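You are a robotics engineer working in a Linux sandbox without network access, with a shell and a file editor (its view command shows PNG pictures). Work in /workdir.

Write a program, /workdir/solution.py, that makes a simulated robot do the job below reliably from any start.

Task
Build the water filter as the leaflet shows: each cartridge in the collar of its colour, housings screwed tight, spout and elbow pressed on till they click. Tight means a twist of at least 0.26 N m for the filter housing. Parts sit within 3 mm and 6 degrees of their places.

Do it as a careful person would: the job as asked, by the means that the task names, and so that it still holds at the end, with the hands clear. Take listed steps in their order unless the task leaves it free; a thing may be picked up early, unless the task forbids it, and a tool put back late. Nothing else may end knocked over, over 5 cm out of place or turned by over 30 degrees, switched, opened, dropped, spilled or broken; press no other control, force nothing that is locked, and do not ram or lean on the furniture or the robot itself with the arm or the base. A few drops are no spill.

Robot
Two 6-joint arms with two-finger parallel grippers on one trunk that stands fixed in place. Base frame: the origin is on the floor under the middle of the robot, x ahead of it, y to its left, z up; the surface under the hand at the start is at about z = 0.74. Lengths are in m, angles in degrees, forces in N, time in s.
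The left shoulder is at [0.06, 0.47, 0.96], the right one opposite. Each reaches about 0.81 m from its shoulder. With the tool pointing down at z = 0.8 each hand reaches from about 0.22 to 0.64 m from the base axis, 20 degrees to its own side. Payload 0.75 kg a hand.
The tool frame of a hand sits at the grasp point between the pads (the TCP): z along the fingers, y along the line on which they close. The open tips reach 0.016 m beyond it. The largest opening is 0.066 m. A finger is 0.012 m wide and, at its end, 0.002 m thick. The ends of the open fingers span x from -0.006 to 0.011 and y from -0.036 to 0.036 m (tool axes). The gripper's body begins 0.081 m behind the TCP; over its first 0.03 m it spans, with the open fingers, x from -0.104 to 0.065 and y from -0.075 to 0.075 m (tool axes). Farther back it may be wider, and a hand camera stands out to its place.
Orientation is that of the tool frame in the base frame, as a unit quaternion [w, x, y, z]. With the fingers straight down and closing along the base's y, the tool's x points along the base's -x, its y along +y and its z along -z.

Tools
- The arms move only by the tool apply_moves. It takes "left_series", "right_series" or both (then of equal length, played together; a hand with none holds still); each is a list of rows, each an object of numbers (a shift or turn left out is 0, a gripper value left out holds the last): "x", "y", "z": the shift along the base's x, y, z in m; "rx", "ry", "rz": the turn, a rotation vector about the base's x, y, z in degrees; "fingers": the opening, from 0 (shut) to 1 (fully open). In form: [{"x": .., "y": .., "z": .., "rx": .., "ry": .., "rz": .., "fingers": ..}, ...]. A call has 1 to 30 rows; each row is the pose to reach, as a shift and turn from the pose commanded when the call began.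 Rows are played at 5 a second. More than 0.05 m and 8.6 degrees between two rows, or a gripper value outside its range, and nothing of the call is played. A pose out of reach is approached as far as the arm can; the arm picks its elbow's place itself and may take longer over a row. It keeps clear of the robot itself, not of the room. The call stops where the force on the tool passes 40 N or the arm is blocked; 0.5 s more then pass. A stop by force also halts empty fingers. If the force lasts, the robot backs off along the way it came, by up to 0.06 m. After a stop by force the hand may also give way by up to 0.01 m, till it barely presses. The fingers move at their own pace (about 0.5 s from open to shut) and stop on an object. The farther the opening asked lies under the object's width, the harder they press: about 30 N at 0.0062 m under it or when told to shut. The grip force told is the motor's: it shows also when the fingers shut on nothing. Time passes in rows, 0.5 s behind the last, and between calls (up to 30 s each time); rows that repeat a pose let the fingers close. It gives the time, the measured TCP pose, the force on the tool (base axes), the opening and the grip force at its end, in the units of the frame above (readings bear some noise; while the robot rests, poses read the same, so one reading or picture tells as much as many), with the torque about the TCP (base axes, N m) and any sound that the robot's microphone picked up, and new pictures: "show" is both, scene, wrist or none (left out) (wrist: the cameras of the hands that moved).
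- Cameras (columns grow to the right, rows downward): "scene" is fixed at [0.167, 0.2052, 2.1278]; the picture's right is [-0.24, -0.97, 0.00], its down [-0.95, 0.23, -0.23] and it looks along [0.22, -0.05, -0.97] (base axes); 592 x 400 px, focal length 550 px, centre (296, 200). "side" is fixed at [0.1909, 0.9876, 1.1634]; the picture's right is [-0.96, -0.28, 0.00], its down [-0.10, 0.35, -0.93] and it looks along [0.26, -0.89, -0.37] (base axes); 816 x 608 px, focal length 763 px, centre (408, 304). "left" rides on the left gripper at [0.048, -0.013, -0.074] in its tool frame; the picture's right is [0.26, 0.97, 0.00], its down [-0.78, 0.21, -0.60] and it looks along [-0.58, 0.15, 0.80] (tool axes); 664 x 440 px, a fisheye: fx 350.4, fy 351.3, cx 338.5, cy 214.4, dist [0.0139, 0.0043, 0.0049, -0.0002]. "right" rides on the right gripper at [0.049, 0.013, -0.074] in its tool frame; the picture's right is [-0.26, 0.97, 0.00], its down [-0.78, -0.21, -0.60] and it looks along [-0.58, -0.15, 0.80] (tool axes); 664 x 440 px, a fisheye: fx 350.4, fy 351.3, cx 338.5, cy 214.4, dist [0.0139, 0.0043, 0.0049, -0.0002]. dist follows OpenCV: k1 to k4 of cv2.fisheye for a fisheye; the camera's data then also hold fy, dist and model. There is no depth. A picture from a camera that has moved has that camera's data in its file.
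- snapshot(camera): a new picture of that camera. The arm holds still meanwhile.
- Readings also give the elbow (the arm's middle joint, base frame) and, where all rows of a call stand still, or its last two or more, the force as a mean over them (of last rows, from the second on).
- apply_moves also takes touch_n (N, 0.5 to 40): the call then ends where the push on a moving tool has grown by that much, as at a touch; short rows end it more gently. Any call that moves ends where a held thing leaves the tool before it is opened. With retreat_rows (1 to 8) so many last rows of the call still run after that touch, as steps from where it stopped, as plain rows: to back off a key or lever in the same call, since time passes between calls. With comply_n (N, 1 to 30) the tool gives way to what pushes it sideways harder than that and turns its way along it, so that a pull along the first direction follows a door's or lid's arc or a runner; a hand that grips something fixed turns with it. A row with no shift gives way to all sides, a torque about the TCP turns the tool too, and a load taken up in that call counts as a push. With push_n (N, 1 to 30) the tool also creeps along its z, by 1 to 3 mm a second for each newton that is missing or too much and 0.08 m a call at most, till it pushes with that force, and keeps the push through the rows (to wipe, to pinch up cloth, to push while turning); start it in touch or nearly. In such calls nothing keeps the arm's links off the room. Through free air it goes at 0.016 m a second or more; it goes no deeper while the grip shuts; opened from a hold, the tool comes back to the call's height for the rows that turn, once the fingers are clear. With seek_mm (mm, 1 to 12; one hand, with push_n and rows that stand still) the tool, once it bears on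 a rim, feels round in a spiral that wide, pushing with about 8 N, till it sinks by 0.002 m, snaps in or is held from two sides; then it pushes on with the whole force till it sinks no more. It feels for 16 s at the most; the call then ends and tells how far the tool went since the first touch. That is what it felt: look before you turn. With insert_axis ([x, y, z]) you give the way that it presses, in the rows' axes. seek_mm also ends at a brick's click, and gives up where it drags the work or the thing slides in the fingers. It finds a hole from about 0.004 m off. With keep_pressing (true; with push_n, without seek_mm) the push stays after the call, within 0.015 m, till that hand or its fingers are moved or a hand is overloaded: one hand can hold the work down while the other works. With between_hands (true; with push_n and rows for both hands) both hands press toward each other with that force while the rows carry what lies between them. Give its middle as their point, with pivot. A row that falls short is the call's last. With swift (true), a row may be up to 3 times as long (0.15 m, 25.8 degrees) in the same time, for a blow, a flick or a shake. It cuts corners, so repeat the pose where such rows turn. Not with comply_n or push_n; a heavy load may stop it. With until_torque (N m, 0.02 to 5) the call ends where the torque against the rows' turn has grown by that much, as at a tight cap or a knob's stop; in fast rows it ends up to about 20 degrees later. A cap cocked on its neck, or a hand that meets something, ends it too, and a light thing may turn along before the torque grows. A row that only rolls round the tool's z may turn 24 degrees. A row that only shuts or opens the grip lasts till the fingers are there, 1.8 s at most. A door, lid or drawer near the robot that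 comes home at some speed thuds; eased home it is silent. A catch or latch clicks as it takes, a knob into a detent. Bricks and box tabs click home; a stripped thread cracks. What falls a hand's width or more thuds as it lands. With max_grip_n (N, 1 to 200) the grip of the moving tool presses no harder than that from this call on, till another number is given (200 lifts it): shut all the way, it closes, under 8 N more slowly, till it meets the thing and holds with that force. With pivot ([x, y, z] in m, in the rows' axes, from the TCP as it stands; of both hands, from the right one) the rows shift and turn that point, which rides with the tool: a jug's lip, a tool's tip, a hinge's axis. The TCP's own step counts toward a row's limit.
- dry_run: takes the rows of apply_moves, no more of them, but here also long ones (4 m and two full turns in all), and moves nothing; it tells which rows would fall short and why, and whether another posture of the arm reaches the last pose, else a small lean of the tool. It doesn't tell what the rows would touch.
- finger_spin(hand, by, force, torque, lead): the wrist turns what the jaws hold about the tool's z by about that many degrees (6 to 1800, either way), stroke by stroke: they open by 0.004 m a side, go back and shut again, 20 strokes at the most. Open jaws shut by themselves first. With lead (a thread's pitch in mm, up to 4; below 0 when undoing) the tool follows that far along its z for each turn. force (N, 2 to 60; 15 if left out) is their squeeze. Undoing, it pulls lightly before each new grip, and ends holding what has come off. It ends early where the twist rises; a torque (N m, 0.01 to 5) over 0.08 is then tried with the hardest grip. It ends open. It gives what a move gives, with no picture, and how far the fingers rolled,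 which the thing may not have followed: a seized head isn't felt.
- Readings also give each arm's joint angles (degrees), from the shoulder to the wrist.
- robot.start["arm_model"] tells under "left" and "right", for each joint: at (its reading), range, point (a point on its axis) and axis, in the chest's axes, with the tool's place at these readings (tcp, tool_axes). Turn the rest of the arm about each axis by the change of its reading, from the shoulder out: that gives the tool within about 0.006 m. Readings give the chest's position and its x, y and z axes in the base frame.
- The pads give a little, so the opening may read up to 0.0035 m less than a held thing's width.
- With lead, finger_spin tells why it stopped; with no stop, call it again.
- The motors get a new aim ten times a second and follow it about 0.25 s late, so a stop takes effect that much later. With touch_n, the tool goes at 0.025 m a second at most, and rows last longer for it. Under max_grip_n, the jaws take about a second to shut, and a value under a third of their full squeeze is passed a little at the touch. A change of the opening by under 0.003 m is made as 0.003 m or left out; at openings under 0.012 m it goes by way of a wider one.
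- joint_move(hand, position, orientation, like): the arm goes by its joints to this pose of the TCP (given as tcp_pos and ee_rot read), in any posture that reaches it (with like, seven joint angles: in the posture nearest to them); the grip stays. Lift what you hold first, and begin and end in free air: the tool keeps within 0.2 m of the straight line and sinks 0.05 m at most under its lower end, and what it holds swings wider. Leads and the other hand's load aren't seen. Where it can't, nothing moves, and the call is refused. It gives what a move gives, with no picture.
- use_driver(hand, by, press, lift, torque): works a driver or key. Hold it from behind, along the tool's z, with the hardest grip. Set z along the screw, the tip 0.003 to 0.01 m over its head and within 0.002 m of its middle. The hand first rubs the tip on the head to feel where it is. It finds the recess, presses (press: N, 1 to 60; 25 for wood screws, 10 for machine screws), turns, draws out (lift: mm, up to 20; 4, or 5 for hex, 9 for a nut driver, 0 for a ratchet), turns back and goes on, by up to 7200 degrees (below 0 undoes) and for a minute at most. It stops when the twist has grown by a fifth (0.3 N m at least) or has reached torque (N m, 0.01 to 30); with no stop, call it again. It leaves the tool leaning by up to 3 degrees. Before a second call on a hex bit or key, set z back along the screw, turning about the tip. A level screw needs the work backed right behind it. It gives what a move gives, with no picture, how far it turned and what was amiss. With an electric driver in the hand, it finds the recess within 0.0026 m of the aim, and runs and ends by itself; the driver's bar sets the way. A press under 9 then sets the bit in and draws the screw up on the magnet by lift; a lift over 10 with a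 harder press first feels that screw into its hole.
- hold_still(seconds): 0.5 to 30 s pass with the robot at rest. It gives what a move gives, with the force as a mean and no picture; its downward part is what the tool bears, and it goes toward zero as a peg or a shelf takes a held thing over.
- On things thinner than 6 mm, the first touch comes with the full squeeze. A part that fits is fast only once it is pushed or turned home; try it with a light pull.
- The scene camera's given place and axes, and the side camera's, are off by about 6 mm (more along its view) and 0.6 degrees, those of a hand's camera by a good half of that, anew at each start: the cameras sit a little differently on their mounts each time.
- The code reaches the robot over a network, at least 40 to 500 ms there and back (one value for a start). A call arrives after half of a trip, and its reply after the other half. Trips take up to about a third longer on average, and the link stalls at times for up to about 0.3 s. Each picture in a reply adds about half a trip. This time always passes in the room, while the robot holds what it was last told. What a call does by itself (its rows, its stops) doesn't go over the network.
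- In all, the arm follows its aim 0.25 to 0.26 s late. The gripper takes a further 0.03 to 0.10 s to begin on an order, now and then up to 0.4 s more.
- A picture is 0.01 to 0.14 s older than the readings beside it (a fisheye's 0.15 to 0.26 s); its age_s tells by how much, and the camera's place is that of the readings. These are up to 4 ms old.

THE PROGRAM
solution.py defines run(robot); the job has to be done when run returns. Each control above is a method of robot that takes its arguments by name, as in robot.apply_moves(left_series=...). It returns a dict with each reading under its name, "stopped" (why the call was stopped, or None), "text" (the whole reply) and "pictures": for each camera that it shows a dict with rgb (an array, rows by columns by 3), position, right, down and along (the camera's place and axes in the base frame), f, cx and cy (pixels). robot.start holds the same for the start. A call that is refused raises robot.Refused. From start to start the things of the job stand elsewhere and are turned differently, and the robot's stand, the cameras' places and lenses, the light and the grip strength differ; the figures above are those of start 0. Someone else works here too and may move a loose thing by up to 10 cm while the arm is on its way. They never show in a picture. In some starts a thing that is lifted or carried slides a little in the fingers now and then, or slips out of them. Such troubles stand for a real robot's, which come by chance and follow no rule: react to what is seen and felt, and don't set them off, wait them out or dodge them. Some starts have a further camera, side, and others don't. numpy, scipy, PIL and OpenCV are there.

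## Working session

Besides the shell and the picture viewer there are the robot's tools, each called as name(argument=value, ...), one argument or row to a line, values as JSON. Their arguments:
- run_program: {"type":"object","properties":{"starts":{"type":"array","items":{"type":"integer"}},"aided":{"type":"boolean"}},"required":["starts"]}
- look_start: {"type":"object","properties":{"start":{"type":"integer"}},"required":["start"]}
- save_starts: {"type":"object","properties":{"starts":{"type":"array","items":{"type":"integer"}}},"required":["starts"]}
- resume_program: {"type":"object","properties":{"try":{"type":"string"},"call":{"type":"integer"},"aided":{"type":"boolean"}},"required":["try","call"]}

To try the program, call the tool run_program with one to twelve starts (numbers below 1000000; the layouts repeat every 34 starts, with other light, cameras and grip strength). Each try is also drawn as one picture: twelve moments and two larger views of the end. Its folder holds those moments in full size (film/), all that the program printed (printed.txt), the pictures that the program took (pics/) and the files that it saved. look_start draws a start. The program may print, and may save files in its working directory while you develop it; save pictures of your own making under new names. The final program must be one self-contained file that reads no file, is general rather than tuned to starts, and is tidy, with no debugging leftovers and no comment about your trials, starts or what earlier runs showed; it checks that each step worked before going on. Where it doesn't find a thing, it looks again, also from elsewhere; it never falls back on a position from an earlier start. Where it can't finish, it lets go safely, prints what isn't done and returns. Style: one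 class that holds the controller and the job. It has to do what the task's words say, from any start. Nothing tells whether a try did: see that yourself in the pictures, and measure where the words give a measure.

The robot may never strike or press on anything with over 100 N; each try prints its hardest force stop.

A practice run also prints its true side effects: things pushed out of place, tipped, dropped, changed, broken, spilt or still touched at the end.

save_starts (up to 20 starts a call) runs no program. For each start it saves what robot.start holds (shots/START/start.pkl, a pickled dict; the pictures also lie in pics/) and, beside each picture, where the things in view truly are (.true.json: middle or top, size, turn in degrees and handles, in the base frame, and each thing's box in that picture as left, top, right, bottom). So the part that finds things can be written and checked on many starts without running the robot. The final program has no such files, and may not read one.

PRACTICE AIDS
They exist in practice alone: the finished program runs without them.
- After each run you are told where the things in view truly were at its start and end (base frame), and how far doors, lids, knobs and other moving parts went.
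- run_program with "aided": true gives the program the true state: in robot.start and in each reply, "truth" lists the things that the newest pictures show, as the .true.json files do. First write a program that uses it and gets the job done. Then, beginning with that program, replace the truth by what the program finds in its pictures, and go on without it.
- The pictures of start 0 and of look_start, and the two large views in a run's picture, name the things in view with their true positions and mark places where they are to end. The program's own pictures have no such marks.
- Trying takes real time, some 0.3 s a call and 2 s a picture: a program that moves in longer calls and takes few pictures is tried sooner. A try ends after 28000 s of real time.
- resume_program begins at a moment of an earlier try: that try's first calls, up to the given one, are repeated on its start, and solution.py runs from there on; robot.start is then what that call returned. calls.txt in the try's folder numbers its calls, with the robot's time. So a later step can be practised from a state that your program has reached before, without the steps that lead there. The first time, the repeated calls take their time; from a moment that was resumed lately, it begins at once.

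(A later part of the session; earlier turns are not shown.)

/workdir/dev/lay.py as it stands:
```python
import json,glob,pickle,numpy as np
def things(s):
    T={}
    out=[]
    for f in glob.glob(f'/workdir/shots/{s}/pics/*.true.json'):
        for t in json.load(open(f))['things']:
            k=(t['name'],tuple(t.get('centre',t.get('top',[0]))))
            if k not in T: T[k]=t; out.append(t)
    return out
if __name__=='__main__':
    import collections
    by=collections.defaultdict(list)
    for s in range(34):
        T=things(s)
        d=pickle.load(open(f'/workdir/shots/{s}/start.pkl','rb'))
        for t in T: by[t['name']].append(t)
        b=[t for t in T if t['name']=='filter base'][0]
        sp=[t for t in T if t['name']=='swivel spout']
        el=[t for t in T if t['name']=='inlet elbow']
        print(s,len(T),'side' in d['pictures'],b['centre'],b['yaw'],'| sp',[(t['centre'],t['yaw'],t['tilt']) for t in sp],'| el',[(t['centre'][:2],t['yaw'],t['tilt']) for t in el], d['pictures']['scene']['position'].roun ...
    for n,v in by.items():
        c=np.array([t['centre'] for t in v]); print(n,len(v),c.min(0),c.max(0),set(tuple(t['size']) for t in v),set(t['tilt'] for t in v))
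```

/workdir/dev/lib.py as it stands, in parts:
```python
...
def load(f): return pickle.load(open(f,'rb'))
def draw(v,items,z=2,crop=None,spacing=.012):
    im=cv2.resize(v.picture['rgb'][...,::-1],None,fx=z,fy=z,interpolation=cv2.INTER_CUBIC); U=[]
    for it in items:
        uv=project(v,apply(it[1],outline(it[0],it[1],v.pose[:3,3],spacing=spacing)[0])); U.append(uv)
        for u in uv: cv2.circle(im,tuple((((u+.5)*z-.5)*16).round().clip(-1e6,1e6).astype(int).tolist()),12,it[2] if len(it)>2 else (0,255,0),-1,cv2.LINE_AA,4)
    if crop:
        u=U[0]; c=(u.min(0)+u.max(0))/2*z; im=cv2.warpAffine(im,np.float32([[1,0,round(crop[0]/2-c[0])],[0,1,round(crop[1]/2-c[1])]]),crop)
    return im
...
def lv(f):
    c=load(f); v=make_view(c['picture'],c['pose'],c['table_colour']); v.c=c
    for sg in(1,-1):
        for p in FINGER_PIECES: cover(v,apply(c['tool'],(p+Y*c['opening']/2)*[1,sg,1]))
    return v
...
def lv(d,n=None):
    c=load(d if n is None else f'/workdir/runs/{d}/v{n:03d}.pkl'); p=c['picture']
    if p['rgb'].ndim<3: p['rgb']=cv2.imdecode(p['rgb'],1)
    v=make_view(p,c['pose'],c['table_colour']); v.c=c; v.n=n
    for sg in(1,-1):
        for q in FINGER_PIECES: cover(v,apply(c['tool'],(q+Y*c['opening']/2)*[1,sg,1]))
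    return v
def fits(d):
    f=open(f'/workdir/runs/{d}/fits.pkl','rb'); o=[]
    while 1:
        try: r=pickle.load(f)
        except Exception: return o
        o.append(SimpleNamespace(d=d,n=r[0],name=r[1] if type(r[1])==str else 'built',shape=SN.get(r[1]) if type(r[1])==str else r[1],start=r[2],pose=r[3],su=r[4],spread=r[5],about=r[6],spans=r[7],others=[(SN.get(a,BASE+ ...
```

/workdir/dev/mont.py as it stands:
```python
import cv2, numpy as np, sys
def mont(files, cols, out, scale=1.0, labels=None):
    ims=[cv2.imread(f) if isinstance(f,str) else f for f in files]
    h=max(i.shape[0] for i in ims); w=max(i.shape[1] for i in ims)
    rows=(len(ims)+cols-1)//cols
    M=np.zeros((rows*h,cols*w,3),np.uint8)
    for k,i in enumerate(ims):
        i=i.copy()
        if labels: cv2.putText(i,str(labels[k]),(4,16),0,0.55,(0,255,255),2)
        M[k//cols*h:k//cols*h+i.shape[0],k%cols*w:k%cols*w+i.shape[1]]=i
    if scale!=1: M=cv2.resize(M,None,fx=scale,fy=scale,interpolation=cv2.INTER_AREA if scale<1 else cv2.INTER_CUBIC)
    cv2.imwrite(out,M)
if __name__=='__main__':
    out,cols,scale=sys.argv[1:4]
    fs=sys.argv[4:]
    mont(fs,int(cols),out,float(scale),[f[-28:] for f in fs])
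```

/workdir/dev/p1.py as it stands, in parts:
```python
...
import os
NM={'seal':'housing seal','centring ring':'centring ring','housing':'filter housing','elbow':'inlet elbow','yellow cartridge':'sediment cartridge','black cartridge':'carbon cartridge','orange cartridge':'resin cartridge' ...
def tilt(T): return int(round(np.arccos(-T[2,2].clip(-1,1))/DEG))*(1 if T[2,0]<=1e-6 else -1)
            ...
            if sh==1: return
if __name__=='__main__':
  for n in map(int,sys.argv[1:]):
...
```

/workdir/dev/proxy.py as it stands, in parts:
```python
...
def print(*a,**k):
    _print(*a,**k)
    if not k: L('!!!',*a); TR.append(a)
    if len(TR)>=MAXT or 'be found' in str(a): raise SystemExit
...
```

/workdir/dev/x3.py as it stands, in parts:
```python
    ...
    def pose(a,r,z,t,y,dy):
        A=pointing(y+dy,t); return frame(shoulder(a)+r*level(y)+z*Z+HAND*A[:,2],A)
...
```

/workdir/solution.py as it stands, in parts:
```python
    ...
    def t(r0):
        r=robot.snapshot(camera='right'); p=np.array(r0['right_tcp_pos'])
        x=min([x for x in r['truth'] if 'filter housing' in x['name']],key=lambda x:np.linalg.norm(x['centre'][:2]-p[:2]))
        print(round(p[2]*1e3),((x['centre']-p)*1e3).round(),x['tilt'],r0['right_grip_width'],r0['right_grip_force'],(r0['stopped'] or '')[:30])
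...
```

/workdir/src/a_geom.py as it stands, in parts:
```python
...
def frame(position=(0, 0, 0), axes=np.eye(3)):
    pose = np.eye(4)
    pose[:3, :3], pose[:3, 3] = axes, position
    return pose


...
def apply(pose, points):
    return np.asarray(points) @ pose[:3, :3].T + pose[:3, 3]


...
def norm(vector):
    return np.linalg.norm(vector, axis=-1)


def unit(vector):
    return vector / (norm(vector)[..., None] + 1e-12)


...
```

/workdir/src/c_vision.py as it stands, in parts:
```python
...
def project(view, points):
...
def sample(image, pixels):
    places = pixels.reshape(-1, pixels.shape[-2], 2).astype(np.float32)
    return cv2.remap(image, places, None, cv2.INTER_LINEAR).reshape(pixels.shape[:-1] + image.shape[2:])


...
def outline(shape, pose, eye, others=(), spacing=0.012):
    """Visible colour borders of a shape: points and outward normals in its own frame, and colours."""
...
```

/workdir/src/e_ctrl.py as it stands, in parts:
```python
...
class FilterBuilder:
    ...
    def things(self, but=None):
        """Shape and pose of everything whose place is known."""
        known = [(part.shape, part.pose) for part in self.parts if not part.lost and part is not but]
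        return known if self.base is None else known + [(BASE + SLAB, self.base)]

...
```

```bash
cd /workdir; cat dev/lib.py; cat dev/v.py; cat dev/vc.py; ls runs | tail -12; grep -E "^(TAKE|F [0-9]+ spout|LAY|!!!|MOUNT)" runs/030_start4/log.txt runs/029_start5/log.txt runs/029_start4/log.txt -h | cut -c1-100 | head -90
```

```text
import glob,pickle,sys,time,json
sys.path.insert(0,'/workdir/dev')
for _f in sorted(glob.glob('/workdir/src/*.py')): exec(compile(open(_f).read(),_f,'exec'))
from mont import mont
from lay import things
from scipy.optimize import least_squares
np.set_printoptions(precision=2,suppress=True,linewidth=200)
def load(f): return pickle.load(open(f,'rb'))
def draw(v,items,z=2,crop=None,spacing=.012):
    im=cv2.resize(v.picture['rgb'][...,::-1],None,fx=z,fy=z,interpolation=cv2.INTER_CUBIC); U=[]
    for it in items:
        uv=project(v,apply(it[1],outline(it[0],it[1],v.pose[:3,3],spacing=spacing)[0])); U.append(uv)
        for u in uv: cv2.circle(im,tuple((((u+.5)*z-.5)*16).round().clip(-1e6,1e6).astype(int).tolist()),12,it[2] if len(it)>2 else (0,255,0),-1,cv2.LINE_AA,4)
    if crop:
        u=U[0]; c=(u.min(0)+u.max(0))/2*z; im=cv2.warpAffine(im,np.float32([[1,0,round(crop[0]/2-c[0])],[0,1,round(crop[1]/2-c[1])]]),crop)
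    return im
SH={'housing seal':SEAL,'centring ring':RING,'filter housing':HOUSING,'inlet elbow':ELBOW,'sediment cartridge':CARTRIDGES['yellow'],'carbon cartridge':CARTRIDGES['black'],'resin cartridge':CARTRIDGES['orange'],'filter base':BASE}
def tpose(t):
    T=frame([*t['centre'][:2],.74],rot(t['yaw']*DEG*Z))
    return T@frame([0,-.0075,0]) if 'elbow' in t['name'] else T

def spose(t,flip):
    return None
def lv(f):
    c=load(f); v=make_view(c['picture'],c['pose'],c['table_colour']); v.c=c
    for sg in(1,-1):
        for p in FINGER_PIECES: cover(v,apply(c['tool'],(p+Y*c['opening']/2)*[1,sg,1]))
    return v
def tp(t):
    T=frame([*t['centre'][:2],t['centre'][2]-t['size'][2]/2],rot(t['yaw']*DEG*Z))
    return T@frame([0,-.0075,0]) if 'elbow' in t['name'] else T
SN=dict(BASE=BASE,seal=SEAL,ring=RING,housing=HOUSING,elbow=ELBOW,spout=SPOUT,**CARTRIDGES)
def lv(d,n=None):
    c=load(d if n is None else f'/workdir/runs/{d}/v{n:03d}.pkl'); p=c['picture']
    if p['rgb'].ndim<3: p['rgb']=cv2.imdecode(p['rgb'],1)
    v=make_view(p,c['pose'],c['table_colour']); v.c=c; v.n=n
    for sg in(1,-1):
        for q in FINGER_PIECES: cover(v,apply(c['tool'],(q+Y*c['opening']/2)*[1,sg,1]))
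    return v
def fits(d):
    f=open(f'/workdir/runs/{d}/fits.pkl','rb'); o=[]
    while 1:
        try: r=pickle.load(f)
        except Exception: return o
        o.append(SimpleNamespace(d=d,n=r[0],name=r[1] if type(r[1])==str else 'built',shape=SN.get(r[1]) if type(r[1])==str else r[1],start=r[2],pose=r[3],su=r[4],spread=r[5],about=r[6],spans=r[7],others=[(SN.get(a,BASE+SLAB),b) for a,b in r[8]]))
# usage: v.py cols scale run:n,n,n ...
exec(open('/workdir/dev/lib.py').read())
import os; os.system("rm -f /workdir/dev/a.png"); ims=[];lab=[]
for a in sys.argv[3:]:
    d,ns=a.split(':'); d=d.replace('_','_start') if 'start' not in d else d; F=fits(d)
    for n in map(int,ns.split(',')):
        v=lv(d,n); ims.append(draw(v,[(f.shape,f.pose,(0,255,0) if f.su>.5 else (255,0,255)) for f in F if f.n==n and f.shape],float(sys.argv[2]),spacing=.02)); lab.append(f'{d[9:]}:{n}')
mont(ims,int(sys.argv[1]),'/workdir/dev/a.png',1,lab)
# usage: vc.py cols zoom size name run:n,n ...  (crops round the last fit of that name)
exec(open('/workdir/dev/lib.py').read())
import os; os.system("rm -f /workdir/dev/a.png"); ims=[];lab=[]
for a in sys.argv[4:]:
    if ':' not in a: name=a; continue
    d,ns=a.split(':'); d=d.replace('_','_start'); F=fits(d)
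    for n in map(int,ns.split(',')):
        v=lv(d,n); f=max([f for f in F if f.n==n and f.name==name],key=lambda f:f.su); ims.append(draw(v,[(f.shape,f.pose)],float(sys.argv[2]),(int(sys.argv[3]),)*2,spacing=.014)); lab.append(f'{d[9:]}:{n} {f.su:.2f}')
mont(ims,int(sys.argv[1]),'/workdir/dev/a.png',1,lab)
024_start2
025_start2
026_start2
027_start2
028_start2
029_start4
029_start5
029_start6
030_start4
030_start6
030_start7
031_start7
F 29 spout 0.50 [-0.2 -1.2 -0.1 -0. -0. 0.8]
F 49 spout 0.53 [-0.4 -0.4 -0.9 -0.4 -0.3 -0. ]
F 49 spout 0.53 [0.7 0.1 -3.2 -1. -0.9 -0.9]
TAKE spout right slot 0.143 tilt -16 z21 [40. 54. -14. -19. 54. -69.]
F 51 spout 0.46 [-0.1 0.6 -0.2 -0. -0. 1.4]
F 62 spout 0.55 [-0. 0. 0.1 -0.1 -0.7 0.2]
F 72 spout 0.68 [0.4 -0.1 -0.4 0.1 -0.3 -0.7]
F 87 spout 0.64 [-0.4 0.1 -0.1 0.8 0.6 -0.1]
F 102 spout 0.67 [0.1 0. -0.2 0.1 -1.3 0.1]
F 118 spout 0.68 [0.6 0. -0.1 -0.2 0. -0.1]
F 134 spout 0.66 [0.3 0. -0.2 -0.3 0.3 0.2]
F 149 spout 0.53 [0.4 -0.4 0.3 0.1 1. -0.6]
F 164 spout 0.56 [1.1 0.2 0.5 -0.1 1.2 -0.4]
!!! Trying again: the spout didn't go in.
LAY [309.8 -195. 750.8]
F 169 spout 0.70 [1. -0.7 -0.2 -0. -0.5 -1.3]
TAKE spout right slot 0.143 tilt -28 z21 [51. 58. -18. -4. 78. -7.]
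F 175 spout 0.68 [-1. -0.7 0. -0. 0. -1.3]
F 181 spout 0.98 [0. 0.2 -0.3 -0.1 1.8 0.2]
F 190 spout 0.77 [-0.7 0.3 -0.2 0.4 1.3 -0.9]
F 200 spout 0.75 [-0.2 0.1 0. 0.2 1.4 -0.4]
F 215 spout 0.89 [0.4 -0. -0.2 -0. 1.5 0.1]
F 224 spout 0.94 [0.2 -0. 0. -0.1 2. 0.2]
F 239 spout 0.89 [0.1 0. 0. -0. 1.7 0.1]
F 248 spout 0.86 [0.1 0. -0. -0. 0.6 0.2]
F 261 spout 0.58 [0.5 -0.2 0.3 -0.2 1.2 -2.5]
MOUNT spout True [0.4 -0.1 0.2 -1.2 0.8 98.6] true [30.1 2.1] foot 28 yaw 93 tilt 4 err [-5.9 3.2 0.
TAKE spout right slot 0.143 tilt 46 z75 [34. 67. -49. 46. 81. -103.]
F 272 spout 0.64 [-0.4 0.1 -0.6 0.2 -0.5 3.2]
MOUNT spout True [-1.8 0.3 -0.3 0.5 0.2 3.1] true [4.7 -29.3] foot 28 yaw 14 tilt 3 err [-4.9 4.4 -0
TAKE spout right slot 0.143 tilt -45 z105 [34. 53. -28. 50. 63. 81.]
F 289 spout 0.69 [0. -0.3 -0.3 -0.3 0.4 -0.8]
MOUNT spout True [1. -0.4 -0.5 -0.4 -0.3 8.3] true [3.5 -25.4] foot 30 yaw 10 tilt 0 err [0.6 1.1 -0
TAKE spout right slot 0.143 tilt -45 z105 [59. 42. -9. -57. 36. -94.]
F 308 spout 0.68 [0.2 -0.3 -0.1 -0.5 0.5 -0.6]
MOUNT spout True [1.2 -0.3 -0.3 -0.5 -0.5 2.7] true [1.5 -25.5] foot 30 yaw 4 tilt 0 err [0.1 1.2 -0
TAKE elbow left slot -0.143 tilt 35 z20 [-24. 51. -4. 16. 75. -161.]
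MOUNT elbow True [0.2 0.4 0.4 2.8 -1.7 -13.7] true [1.4 7.6] foot 31 yaw -13 tilt 0 err [0. -0.6 -0.
TAKE elbow left slot -0.143 tilt 23 z20 [-25. 36. 13. -27. 23. 52.]
MOUNT elbow True [-0.1 0.5 -0.8 2.3 -0.7 -2.6] true [0.4 8.5] foot 30 yaw -1 tilt 0 err [-0.3 -1.2 -
!!! Not mounted: seal, seal, seal, yellow cartridge, black cartridge, orange cartridge, centring rin
F 47 spout 0.83 [0.3 1.1 -0.1 -0. -0. -0.5]
F 51 spout 0.66 [-1. 1.6 0.7 1.6 0.5 0. ]
F 51 spout 0.67 [1.7 -1.1 -3.5 0.6 -1.1 0.5]
TAKE spout right slot 0.143 tilt -14 z44 [50. 63. -35. 16. 63. 77.]
F 56 spout 0.53 [-0. 1. -0.5 0. 0. -0.5]
F 62 spout 0.64 [-1.3 0.4 -0.5 0.4 -0. -0.3]
F 72 spout 0.72 [-0.3 0.2 0. 0.3 1.4 -0.4]
F 78 spout 0.70 [-0.7 0. -0.6 0.1 1.4 0.1]
F 83 spout 0.78 [-0.3 0. 0. -0.3 1.7 -0.1]
F 93 spout 0.70 [-0.5 0.2 0.1 0. 1.9 -0.2]
F 101 spout 0.52 [0.1 0.1 -0.2 -0.1 0.4 2.1]
MOUNT spout True [1. -0.5 0. 0.2 -0.6 -179.5] true [25.3 15.1] foot 28 yaw 119 tilt 3 err [-24.7 9.6
TAKE spout left slot 0.143 tilt 15 z138 [-51. 57. -53. 12. 78. -55.]
F 106 spout 0.58 [0.2 -0.3 0.1 -0.2 -0.1 -0.1]
MOUNT spout True [0.6 0.4 -0. -0.2 -0.3 118.4] true [25.3 15.1] foot 28 yaw 119 tilt 3 err [-3.3 -3.
!!! Trying again: the spout has shifted.
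TAKE spout left slot 0.143 tilt 30 z138 [-45. 42. -23. -11. 42. 21.]
F 108 spout 0.74 [-0.1 -0.1 0.3 -0.3 1.4 1.5]
MOUNT spout True [0.7 -2.5 0.5 -1.1 1.3 116.9] true [25.3 15.1] foot 28 yaw 119 tilt 3 err [-3. -4.6
F 117 spout 0.77 [0.1 0. 0.1 -0.7 -1.2 3.9]
MOUNT spout True [-0. 0.3 0.1 0.7 -1.2 59.3] true [24.8 -13.9] foot 28 yaw 61 tilt 3 err [-4.5 0.1 -
TAKE spout right slot 0.143 tilt 30 z138 [51. 52. -41. 5. 49. -12.]
F 121 spout 0.65 [-1. 0.4 -0.3 1.9 0.4 -0.1]
MOUNT spout True [-3. -1.4 0.3 0.6 1.9 52.4] true [24.8 -13.9] foot 28 yaw 61 tilt 3 err [-5.7 -2.1 
F 134 spout 0.45 [0.1 -0.1 -0.1 -0.4 -0.4 -3.5]
MOUNT spout True [1.9 1.3 -0.1 0.2 -0.5 31. ] true [19.7 -20.8] foot 28 yaw 41 tilt 3 err [-5.6 0.6 
TAKE spout right slot 0.143 tilt 30 z138 [56. 53. -43. -15. 53. 29.]
F 136 spout 0.49 [0.3 -1. -0.3 -0.3 -1. 0.2]
MOUNT spout True [1.5 1.6 -0. 0.8 -0.7 40.7] true [19.7 -20.8] foot 28 yaw 41 tilt 3 err [-2.6 2.4 -
F 156 spout 0.53 [0.1 0. 0.1 -0.8 0.2 -1.3]
MOUNT spout True [1.6 0.1 -0.1 -0.4 -0.7 27.1] true [12.6 -25.7] foot 28 yaw 28 tilt 4 err [-0.8 4.2
TAKE spout left slot 0.143 tilt 29 z138 [-58. 61. -57. 29. 85. -89.]
F 161 spout 0.58 [-1. 1.3 0. 0.7 -0.1 -2.8]
MOUNT spout True [-1.1 -0.2 0.2 0.3 0.7 22.7] true [12.6 -25.7] foot 28 yaw 28 tilt 4 err [-3.2 2.6 
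!!! Trying again: the fingers didn't close on the spout.
F 179 spout 0.56 [-0.5 -0. -0.3 -1.3 -0.2 0.9]
MOUNT spout True [1.4 -0.4 -0.5 -0.1 -1.3 26.4] true [12.6 -25.7] foot 28 yaw 28 tilt 4 err [-2. 3. 
TAKE spout left slot 0.143 tilt -15 z138 [-53. 60. -59. 14. 86. 98.]
F 181 spout 0.68 [-0.7 0.5 -0.2 -2. 0.6 1.8]
MOUNT spout True [1.6 -1.9 -0.8 -1.1 -1.8 27.3] true [12.6 -25.7] foot 28 yaw 28 tilt 4 err [-2.4 2.
F 200 spout 0.69 [0.4 0.4 0. -0.2 -0. 1.2]
MOUNT spout True [-0.6 0.4 0. 0. -0.2 2.7] true [-0.4 -24.5] foot 30 yaw 1 tilt 0 err [0.7 0.3 -0.3]
TAKE elbow left slot -0.143 tilt 20 z20 [-28. 27. 40. 51. 24. -115.]
MOUNT elbow True [-0. 0.1 0.2 0.9 -0.7 -30.1] true [3.1 4.4] foot 31 yaw -28 tilt 0 err [0.4 1.9 -0.
TAKE elbow left slot -0.143 tilt 36 z20 [-6. 34. 23. -71. 32. 120.]
MOUNT elbow True [-0.7 -0.4 0.9 1.7 -2. -31.1] true [3.1 4.4] foot 31 yaw -28 tilt 0 err [-0.5 1.2 0
MOUNT elbow True [-0.6 0.1 0.5 2.4 -1. -9.4] true [0.1 5.5] foot 31 yaw -7 tilt 0 err [0.3 1.4 -0.3]
TAKE elbow left slot -0.143 tilt 22 z20 [-16. 31. 22. -30. 20. 55.]
MOUNT elbow False [-0.6 0.1 0.5 2.4 -1. -9.4] true [0.1 5.5] foot 31 yaw -7 tilt 0 err [0.3 1.4 -0.3
```

```bash
cd /workdir; python3 dev/v.py 2 1.2 030_4:62,164,181,248
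```

```text
(no output)
```

View /workdir/dev/a.png

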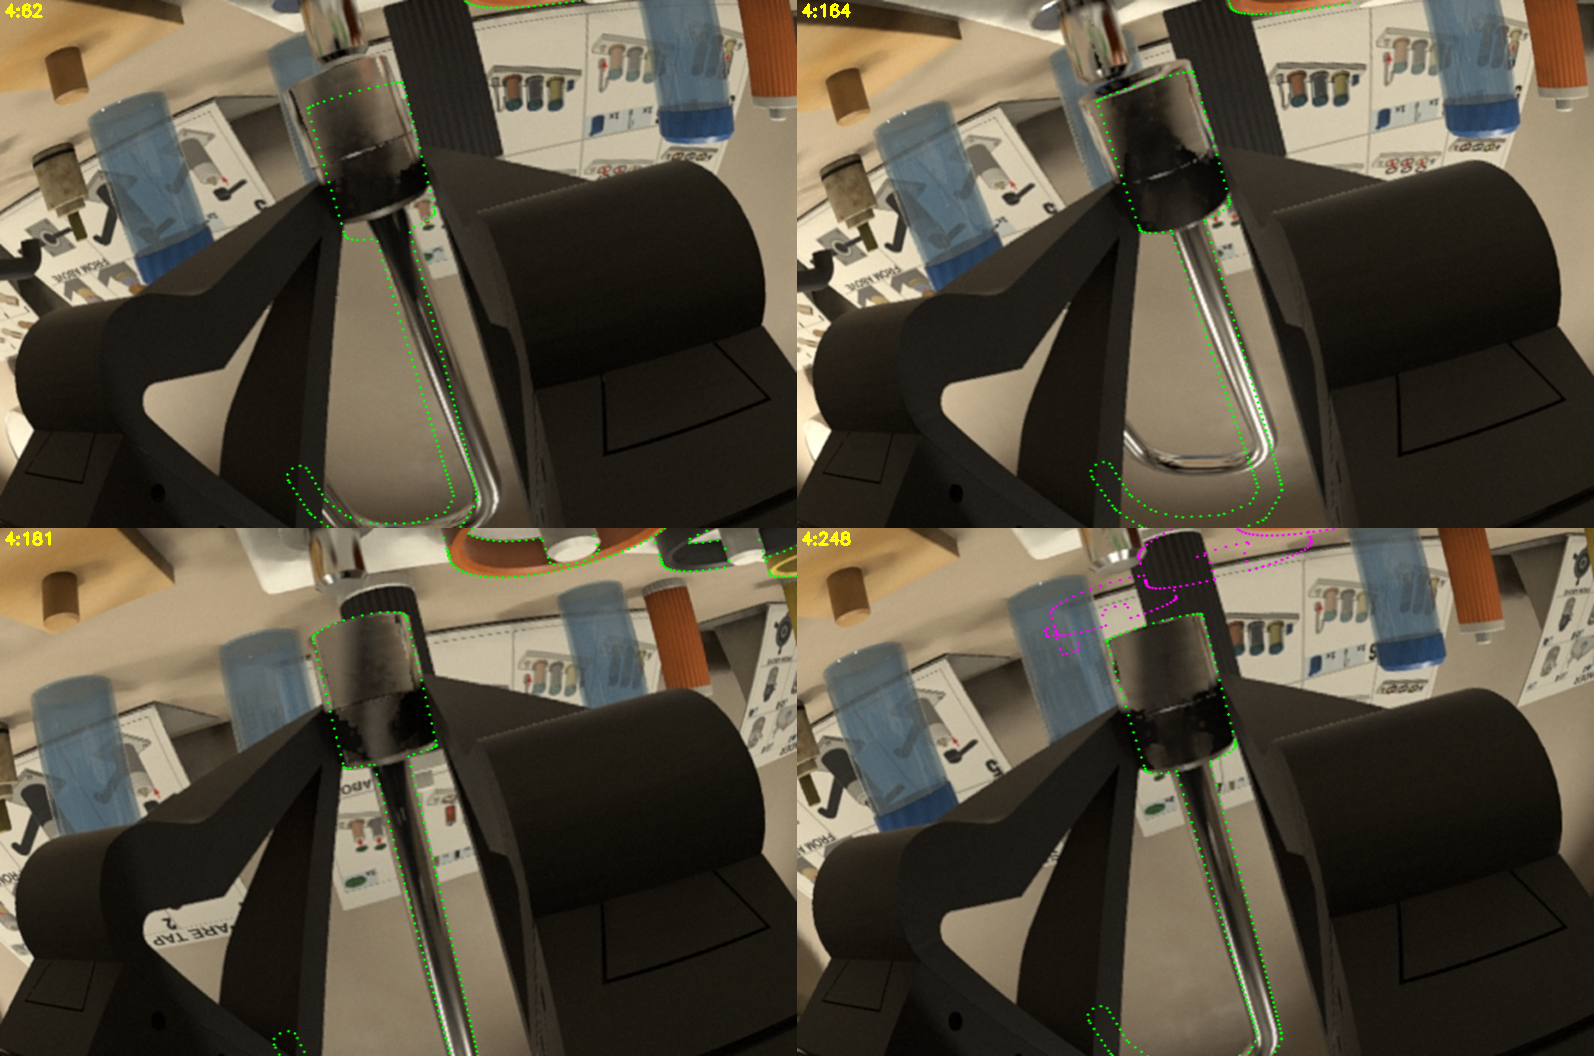

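```bash
cd /workdir; awk '/^c\[175\]/,/^c\[261\]/' runs/030_start4/log.txt | grep -vE "^c\[[0-9]+\] r 1 t" | cut -c1-130; cat > dev/t34.py <<'E'
exec(open('/workdir/dev/lib.py').read())
d='030_start4'
for n in (181,190,200,215,224,239,248):
    c=load(f'/workdir/runs/{d}/v{n}.pkl'); T=[t for t in c['truth'] if 'spout' in t['name'] and 'swivel' in t['name']]; B=[t for t in c['truth'] if t['name']=='filter base']
    print(n,c['tool'][:3,3]/MM,c['tool'][:3,2],c['base'][:3,3]/MM,[(t['centre'],t['yaw'],t['tilt'],t['foot_top_z']) for t in T],[(t['centre'],t['yaw']) for t in B])
E
python3 dev/t34.py
```

```text
c[175] snap right 1.9s
S 175 spout 0.45 [308. -193.] 0.0s
F 175 spout 0.68 [-1. -0.7 0. -0. 0. -1.3]
c[176] r 1 200 t389 1.0s [337.1 -149.3 799.1] F [2. 4. 1.] Mz -0.04 w35.9/0
c[177] r 6 t391 2.6s [318.9 -164.6 757.7] F [2. 3. 3.] Mz 0.01 w35.9/0
go 2 [-0. 0.6 0.1 0.3 0.1 0.1]
c[179] r 1 200 t393 2.0s [320.6 -166.2 757. ] F [0. -0. 3.] Mz 0.06 w21.8/33
TOOK w21.8 true [107.4 -78.6] foot -11 yaw 44 tilt 94 err [0.4 -8. -2. ] B [0.45, 0.109] -91.0
c[180] r 28 t399 9.9s [441.5 -25. 826.6] F [-4. -8. 3.] Mz 0.06 w21.8/33
c[181] snap right 1.6s
F 181 spout 0.98 [0. 0.2 -0.3 -0.1 1.8 0.2]
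F 181 ? 0.85 [-2.1 -0.6 -0.9 0.1 -0. -0.2]
c[182] r 4 t401 2.7s [438.2 -28.6 816.7] F [-3. -7. 4.] Mz 0.13 w21.8/33
c[186] r 4 t405 2.8s [439.7 -29. 817.7] F [-3. -7. 4.] Mz 0.06 w21.8/33
go 6 [-0.2 -0.5 -1.1 0.1 0. 0.1]
c[188] r 5 t408 3.9s [440.5 -24.9 813.2] F [-7. -11. 11.] Mz 0.05 w21.8/33
c[189] r 3 t409 2.7s [439.5 -25.3 827.3] F [5. 9. -8.] Mz 0.0 w21.8/33
c[190] snap right 1.8s
F 190 spout 0.77 [-0.7 0.3 -0.2 0.4 1.3 -0.9]
F 190 ? 0.84 [-0.1 -0.5 -1. 0.1 -0.1 -0. ]
c[191] r 4 t411 2.5s [437.9 -28.3 819.1] F [-4. -7. 5.] Mz 0.11 w21.8/33
c[195] r 4 t415 3.0s [439.6 -28.5 816.4] F [-4. -8. 4.] Mz 0.09 w21.8/33
go 6 [0.3 0.3 -0.3 0.1 0.1 -0.2]
c[197] r 5 t418 3.1s [438.7 -25.9 808.3] F [-5. -9. 7.] Mz 0.07 w21.8/33
c[198] r 3 t419 1.7s [439. -25.7 807.4] F [-13. -14. 15.] Mz -0.04 w21.8/33
c[199] r 3 t420 2.7s [432.2 -26.8 808.5] F [6. 15. -19.] Mz -0.13 w21.8/33
c[200] snap right 1.9s
F 200 spout 0.75 [-0.2 0.1 0. 0.2 1.4 -0.4]
F 200 ? 0.68 [-4.1 -0.5 -0.8 0.1 -0. -0.4]
c[201] r 4 t422 3.2s [436.6 -30.3 823.3] F [-4. -8. 5.] Mz 0.07 w21.8/33
c[205] r 4 t426 3.4s [433.5 -29. 822.9] F [-4. -8. 4.] Mz 0.14 w21.8/33
c[209] r 4 t430 3.8s [434.1 -29.8 819.8] F [-4. -8. 4.] Mz 0.17 w21.8/33
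go 12 [-1.4 1.2 -0.7 0.1 0.1 0.1]
c[213] r 5 t434 3.4s [434.7 -24.5 815.2] F [-6. -8. 10.] Mz -0.01 w21.8/33
c[214] r 2 t436 1.6s [435.2 -24.8 825.8] F [2. 8. -7.] Mz -0.02 w21.8/32
c[215] snap right 1.8s
F 215 spout 0.89 [0.4 -0. -0.2 -0. 1.5 0.1]
F 215 ? 0.78 [-0.5 -1.9 -1.3 0.3 -0. -0.4]
c[216] r 4 t438 3.0s [434.9 -30.8 816. ] F [-4. -7. 5.] Mz 0.03 w21.8/33
c[220] r 4 t442 2.6s [434.3 -30.1 816.5] F [-3. -5. 4.] Mz 0.04 w21.8/33
go 6 [0.6 -0.1 0.4 0.2 0.1 -0. ]
c[222] r 6 t444 2.9s [436.9 -27.4 815.1] F [-5. -8. 10.] Mz 0.03 w21.8/34
c[223] r 2 t445 1.5s [437.1 -26.1 828.2] F [4. 6. -7.] Mz 0.11 w21.8/33
c[224] snap right 1.8s
F 224 spout 0.94 [0.2 -0. 0. -0.1 2. 0.2]
F 224 ? 0.94 [-0.3 -0.2 -0.7 0.2 0. -0.2]
c[225] r 4 t447 2.7s [432.4 -34.6 816. ] F [-4. -8. 5.] Mz 0.04 w21.8/33
c[229] r 4 t451 2.4s [431.4 -33.1 817. ] F [-4. -8. 5.] Mz 0.01 w21.8/33
c[233] r 4 t455 2.0s [430.9 -30.2 816.7] F [-4. -7. 5.] Mz 0.04 w21.8/33
go 12 [1.4 -0.7 -1.1 -0.3 -1. -0.4]
c[237] r 5 t459 2.5s [434.2 -28.5 814.7] F [-4. -5. 9.] Mz -0.14 w21.8/33
c[238] r 3 t461 2.0s [434.2 -28.2 823.8] F [4. 8. -9.] Mz 0.07 w21.8/33
c[239] snap right 1.9s
F 239 spout 0.89 [0.1 0. 0. -0. 1.7 0.1]
F 239 ? 0.88 [-0.4 -0.3 -0.9 0.2 0. -0.4]
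c[240] r 4 t463 2.9s [430. -29.7 815.3] F [-2. -7. 5.] Mz 0.05 w21.8/33
c[244] r 4 t467 2.3s [429.3 -28.4 815.3] F [-3. -8. 5.] Mz 0.09 w21.8/33
go 6 [0.5 -0.2 -0.5 -0.1 -0. -0.1]
c[246] r 5 t469 3.5s [431.3 -27.1 814.9] F [-5. -9. 9.] Mz -0.03 w21.8/33
c[247] r 2 t470 2.2s [431.9 -26.9 828.9] F [4. 8. -8.] Mz -0.04 w21.8/33
c[248] snap right 1.7s
F 248 spout 0.86 [0.1 0. -0. -0. 0.6 0.2]
F 248 ? 0.00 [0. 0. 0. 0. 0. 0.]
S 248 BASE 0.25 [521. 4.] 16.7s
F 248 ? 0.12 [-6.2 3.5 -1.6 -0. 0. -0. ]
c[249] r 4 t489 22.6s [428. -33.3 818.5] F [-3. -6. 4.] Mz 0.05 w21.8/33
c[253] r 4 t493 2.7s [426. -32.7 815.8] F [-4. -8. 5.] Mz 0.07 w21.8/33
go 6 [0.5 -0.2 -0.9 -0.1 -0.1 -0.3]
c[255] r 5 t496 3.0s [425.7 -29.3 804.9] F [-3. -7. 5.] Mz 0.03 w21.8/33
c[256] r 2 t497 2.3s [425.6 -29.3 800.2] F [-2. -5. 6.] Mz 0.07 w21.8/33
STATE 256 real 922
c[257] r 16 t501 6.5s [426.5 -28.9 799.9] F [-7. -9. 7.] Mz -0.02 w21.8/33
c[258] r 1 200 t502 3.4s [426.4 -28.9 800. ] F [-0. 0. 0.] Mz 0.01 w35.9/0
c[259] r 5 t504 4.1s [382.1 -39.9 815.7] F [3. 8. -8.] Mz 0.22 w35.9/0
c[260] r 27 t510 6.8s [368.6 -103.5 936.3] F [0. 0. 3.] Mz 0.03 w65.8/0
c[261] snap right 1.6s
181 [447.9  -32.08 823.17] [ 0.85  0.23 -0.48] [454.02 112.08 739.4 ] [([0.457, -0.057, 0.874], 1.0, 5, [0.795, 0.953])] [([0.45, 0.109, 0.763], -91.0)]
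190 [446.46 -32.64 824.14] [ 0.87  0.24 -0.43] [451.94 111.51 739.08] [([0.46, -0.055, 0.876], 1.0, 9, [0.795, 0.956])] [([0.45, 0.109, 0.763], -91.0)]
200 [438.71 -34.42 805.34] [ 0.87  0.24 -0.43] [451.8  111.04 738.96] [([0.452, -0.057, 0.857], 1.0, 8, [0.777, 0.937])] [([0.447, 0.108, 0.763], -92.0)]
215 [442.03 -32.29 822.8 ] [ 0.89  0.25 -0.37] [447.74 110.53 739.16] [([0.452, -0.058, 0.874], 1.0, 5, [0.795, 0.953])] [([0.445, 0.106, 0.763], -93.0)]
224 [443.96 -33.9  825.38] [ 0.9   0.23 -0.36] [447.19 108.59 738.73] [([0.453, -0.06, 0.876], 0.0, 4, [0.797, 0.955])] [([0.445, 0.106, 0.763], -93.0)]
239 [441.17 -36.15 820.93] [ 0.92  0.24 -0.32] [446.85 108.4  739.31] [([0.449, -0.062, 0.873], 0.0, 2, [0.794, 0.951])] [([0.445, 0.106, 0.763], -93.0)]
248 [438.8  -34.57 825.99] [ 0.93  0.23 -0.29] [446.49 108.14 739.15] [([0.445, -0.06, 0.878], -1.0, 1, [0.799, 0.956])] [([0.445, 0.106, 0.763], -93.0)]
```

```bash
cd /workdir; cat > dev/t35.py <<'E'
exec(open('/workdir/dev/lib.py').read())
import os,collections
D=[]
for d in sorted(os.listdir('/workdir/runs')):
    if not os.path.exists(f'/workdir/runs/{d}/fits.pkl'): continue
    try: F=[f for f in fits(d) if f.name=='spout']
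    except Exception as e: continue
    o=collections.OrderedDict()
    for f in F: o.setdefault((tuple(np.round(f.spread,1))),[]).append(f.n)
    if o: print(d,{k[:1]+k[2:4]:sorted(set(v)) for k,v in o.items()}.__repr__().replace('np.float64','').replace('np.int64','').replace('(','').replace(')','').replace(' ',''))
for n in range(34):
    t=[t for t in things(n) if t['name']=='swivel spout']
    if t: t=t[0]; print(n,t['centre'],t['yaw'],t.get('tilt'),t.get('foot_top_z'),end=' | ')
E
python3 dev/t35.py
```

```text
019_start1 {5,4,4:[47]}
019_start2 {5,4,4:[29,70,72,74,77,79,81,83]}
019_start3 {5,4,4:[33]}
021_start1 {3.0,1.5,0.5:[47],9,9,12:[47,49,51]}
021_start2 {3.0,1.5,0.5:[34],9,9,12:[34,48,50]}
021_start3 {3.0,1.5,0.5:[33],9,9,12:[33,49,51]}
022_start1 {3.0,1.5,0.5:[47,408,421,423,430],9,9,12:[47,49,51,423,425,427],2,2,4:[414,444]}
022_start2 {3.0,1.5,0.5:[34,566],9,9,12:[34,48,50],2,2,4:[572,588,594,599,612]}
022_start3 {3.0,1.5,0.5:[33,207,455],9,9,12:[33,49,51],2,2,4:[462]}
029_start4 {3.0,1.5,0.5:[29,49],9,9,12:[29,43,45],2,2,4:[103,108,110,112,116]}
029_start5 {3.0,1.5,0.5:[47,56],9,9,12:[47,49,51],2,2,4:[101,106,108,117,121,134,136,156,161,179,181,200]}
029_start6 {3.0,1.5,0.5:[45],9,9,12:[45,47,49]}
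030_start4 {3.0,1.5,0.5:[29,51,175],9,9,12:[29,47,49],2,2,4:[261,272,289,308]}
030_start6 {3.0,1.5,0.5:[45],9,9,12:[45,47,49]}
030_start7 {3.0,1.5,0.5:[10,47,49],9,9,12:[49,51,53]}
0 [0.363, 0.184, 0.749] -128.0 93 [0.733, 0.765] | 1 [0.38, -0.203, 0.752] 92.0 89 [0.739, 0.766] | 2 [0.381, -0.178, 0.752] 77.0 89 [0.739, 0.765] | 3 [0.517, -0.135, 0.749] 85.0 93 [0.733, 0.765] | 4 [0.446, -0.155, 0.752] 128.0 89 [0.74, 0.765] | 5 [0.374, -0.062, 0.749] 45.0 88 [0.729, 0.77] | 6 [0.567, -0.163, 0.749] 119.0 93 [0.733, 0.765] | 7 [0.581, -0.078, 0.749] -157.0 93 [0.733, 0.765] | 8 [0.514, -0.117, 0.749] 67.0 93 [0.733, 0.765] | 9 [0.581, -0.13, 0.749] 76.0 93 [0.733, 0.765] | 10 [0.372, -0.211, 0.753] 92.0 97 [0.733, 0.774] | 11 [0.344, 0.034, 0.756] 173.0 96 [0.728, 0.784] | 12 [0.403, -0.264, 0.752] 99.0 89 [0.74, 0.765] | 13 [0.612, -0.153, 0.749] -178.0 93 [0.733, 0.765] | 14 [0.325, -0.212, 0.749] 129.0 93 [0.733, 0.765] | 15 [0.466, -0.049, 0.752] 71.0 94 [0.73, 0.775] | 16 [0.366, -0.198, 0.752] 90.0 89 [0.74, 0.765] | 17 [0.386, -0.021, 0.753] -19.0 96 [0.732, 0.774] | 18 [0.476, -0.264, 0.749] 165.0 93 [0.733, 0.765] | 19 [0.395, -0.133, 0.753] -99.0 90 [0.732, 0.773] | 20 [0.414, -0.184, 0.749] 35.0 93 [0.733, 0.765] | 21 [0.639, -0.153, 0.749] -85.0 93 [0.733, 0.765] | 22 [0.537, -0.219, 0.749] -98.0 93 [0.733, 0.765] | 23 [0.591, 0.168, 0.749] -157.0 93 [0.733, 0.765] | 24 [0.328, -0.201, 0.749] 31.0 93 [0.733, 0.765] | 25 [0.42, -0.177, 0.749] -136.0 93 [0.733, 0.765] | 26 [0.469, -0.177, 0.749] -48.0 93 [0.733, 0.765] | 27 [0.34, -0.14, 0.751] -110.0 90 [0.732, 0.771] | 28 [0.597, -0.023, 0.749] 97.0 93 [0.733, 0.765] | 29 [0.402, -0.173, 0.749] -46.0 93 [0.733, 0.765] | 30 [0.594, -0.223, 0.749] -91.0 93 [0.733, 0.765] | 31 [0.524, -0.056, 0.753] -172.0 97 [0.733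, 0.774] | 32 [0.357, -0.099, 0.752] -1.0 94 [0.73, 0.773] | 33 [0.598, -0.163, 0.749] -93.0 93 [0.733, 0.765] | 
```

```bash
cd /workdir; cat > dev/t36.py <<'E'
exec(open('/workdir/dev/lib.py').read())
import os
P=dict(sat=.04,calm=.6,w=25,N=3000); P.update(eval(os.environ.get('P','{}')))
def fit_chrome(views, pose, spread, others=(), about=None):
    about = frame(pose[:3, 3]) if about is None else about
    spread, state = np.multiply(spread, UNITS) + 1e-7, np.zeros(6)
    def changed(change):
        return about @ frame(change[:3], rot(change[3:])) @ inv(about) @ pose
    random = np.random.default_rng(0)
    steps = np.arange(-50, 50.1, 0.5)
    for narrow in (1, 0.3):
        profiles, slopes, weights = [], [], []
        now = changed(state)
        for view in views:
            points, normals, _ = outline(SPOUT, now, view.pose[:3, 3], others, 0.02)
            if not len(points): continue
            pts = apply(now, points); normals = normals @ now[:3, :3].T
            pixels = project(view, pts)
            along = unit(project(view, pts + 1e-4 * np.cross(normals, unit(pts - view.pose[:3, 3]))) - pixels)
            across = along[:, ::-1] * [-1, 1]
            across *= np.sign(((project(view, pts + 1e-4 * normals) - pixels) * across).sum(1))[:, None]
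            lines = pixels[:, None] + steps[:, None] * across[:, None]
            log = sum(sample(view.log, lines + k * along[:, None]) for k in (-2, 0, 2)) / 3
            g = norm(np.gradient(log, 0.5, axis=1)) / 1.73
            s = g / (g + P['sat'])
            prof = s - P['calm'] * np.max([np.roll(s, -k, 1) for k in (6, 8, 10)], 0)
            seen = sample(view.open, lines) > 0.99
            keep = seen[:, 80:120].any(1)
            profiles.append(np.where(seen, prof, 0.15)[keep])
            slopes.append(np.array([((project(view, apply(changed(state + st), points)) - pixels) * across).sum(1) * 1e5 for st in np.eye(6) * 1e-5])[:, keep])
            weights.append(np.where((abs(points[:, 2] - 0.08) < 0.048) & (points[:, 1] > -0.02), 0.5, 1)[keep] / np.sqrt(max(keep.sum(),30) * 80))
        profiles, slopes, weights = np.vstack(profiles).astype(np.float32), np.hstack(slopes), np.concatenate(weights)
        trials = state + narrow * spread * random.normal(size=(P['N'], 6))
        for blur in (6, 6, 4, 4, 3, 2, 2, 1, 1, 0.5, 0, 0)[0 if narrow == 1 else 4:]:
            table = np.mean([maximum_filter(profiles, (1, int(k * blur) * 2 + 1)) for k in (0.5, 1, 2)], 0)
            index = (100.5 + 2 * (trials - state) @ slopes).clip(0, 200).astype(int)
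            data = table[np.arange(len(table)), index] @ weights
            merit = P['w'] * data - ((trials / spread) ** 2).sum(1) / 2
            order = np.argsort(-merit)[:P['N'] // 10]
            best = trials[order]
            pick = best[random.integers(len(best), size=(3, P['N']))]
            trials = np.vstack([best, pick[0] + (pick[1] - pick[2]) * random.uniform(0, 0.7, (P['N'], 1)) + 0.02 * spread * random.normal(size=(P['N'], 6))])
        state = best[0]
    return changed(state), data[order[0]] / weights.sum()
MID=np.array([0,-.0246,.0778])
def report(v,pose):
    c=v.c; T=[t for t in c['truth'] if t['name']=='swivel spout']
    if not T: return ''
    t=T[0]; return 'tilt %.1f/%d z %.1f top %.1f'%(np.arccos(pose[2,2])/DEG,t['tilt'],(apply(pose,MID)[2]-t['centre'][2])/MM, (apply(pose,MID+np.array(list(itertools.product((-.0108,.0108),(-.0354,.0354),(-.0778,.0778)))))[:,2].max()-t['foot_top_z'][1])/MM)
if __name__=='__main__':
  ims=[];lab=[]
  if sys.argv[1]=='s':
    for d in ('021_start1','021_start2','021_start3','029_start4','030_start4','029_start5','029_start6','030_start7'):
        F=[f for f in fits(d) if f.name=='spout' and f.spread[0]==9][:3]; V=[lv(d,f.n) for f in F]
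        st=[f for f in fits(d) if f.name=='spout' and f.n==F[0].n and f.spread[0]==3]; st=max(st,key=lambda f:f.su).pose
        t0=time.time(); p,su=fit_chrome(V,st,[5,5,4,7,7,3],F[0].others,frame(apply(st,MID)))
        print(d,'%.2f'%su,report(V[-1],p),'| old',report(V[-1],F[0].pose),'%.1fs'%(time.time()-t0))
        for v in V: ims.append(draw(v,[(SPOUT,p)],1.1,(300,300),.02)); lab.append(f'{d[9:]}:{v.n}')
    mont(ims,6,'/workdir/dev/a.png',1,lab)
  else:
    for d,ns in (('030_start4',(62,87,118,164,181,190,224,248)),('029_start5',(62,78,93))):
        for n in ns:
            f=[f for f in fits(d) if f.name=='spout' and f.n==n][0]; v=lv(d,n)
            n0=181 if n>=181 else 62; c0=load(f'/workdir/runs/{d}/v{n0:03d}.pkl'); st=v.c['tool']@inv(c0['hold'])
            t0=time.time(); p,su=fit_chrome([v],st,[4,.5,3,4,7,1],(),f.about)
            print(d,n,'%.2f'%su,report(v,p),gap(np.eye(4),inv(f.about)@p@inv(st)@f.about)/UNITS,'%.1fs'%(time.time()-t0))
            ims.append(draw(v,[(SPOUT,p)],.9,None,.03)[:,130:430]); lab.append(f'{d[9:]}:{v.n}')
    mont(ims,6,'/workdir/dev/a.png',1,lab)
E
python3 dev/t36.py s; P="dict(w=60)" python3 dev/t36.py s
```

```text
021_start1 0.34 tilt 89.4/89 z 1.4 top 0.5 | old tilt 89.3/89 z -4.7 top -5.5 0.3s
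021_start2 0.38 tilt 89.7/89 z 1.7 top 1.5 | old tilt 88.5/89 z -0.7 top -0.9 0.3s
021_start3 0.34 tilt 92.5/93 z -1.4 top -0.2 | old tilt 89.6/93 z -0.8 top -5.0 0.3s
029_start4 0.35 tilt 89.3/89 z -1.6 top -1.7 | old tilt 89.7/89 z -5.0 top -6.2 0.3s
030_start4 0.33 tilt 91.3/89 z -0.6 top 0.6 | old tilt 90.5/89 z -5.0 top -6.5 0.2s
029_start5 0.41 tilt 87.9/88 z 1.1 top -2.0 | old tilt 91.4/88 z -0.3 top -8.0 0.3s
029_start6 0.32 tilt 93.7/93 z 0.6 top 1.3 | old tilt 92.1/93 z -3.3 top -4.5 0.2s
030_start7 0.35 tilt 92.4/93 z 0.0 top -1.0 | old tilt 92.2/93 z 0.3 top -1.0 0.2s
021_start1 0.34 tilt 89.1/89 z 1.6 top 1.2 | old tilt 89.3/89 z -4.7 top -5.5 0.2s
021_start2 0.38 tilt 89.6/89 z 2.1 top 1.6 | old tilt 88.5/89 z -0.7 top -0.9 0.2s
021_start3 0.34 tilt 92.8/93 z -1.9 top -0.7 | old tilt 89.6/93 z -0.8 top -5.0 0.2s
029_start4 0.35 tilt 89.1/89 z -1.7 top -2.0 | old tilt 89.7/89 z -5.0 top -6.2 0.2s
030_start4 0.33 tilt 92.2/89 z -0.5 top 1.7 | old tilt 90.5/89 z -5.0 top -6.5 0.2s
029_start5 0.41 tilt 87.9/88 z 1.0 top -2.3 | old tilt 91.4/88 z -0.3 top -8.0 0.2s
029_start6 0.32 tilt 94.8/93 z 2.7 top 4.1 | old tilt 92.1/93 z -3.3 top -4.5 0.3s
030_start7 0.35 tilt 92.4/93 z 0.5 top -0.2 | old tilt 92.2/93 z 0.3 top -1.0 0.2s
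```

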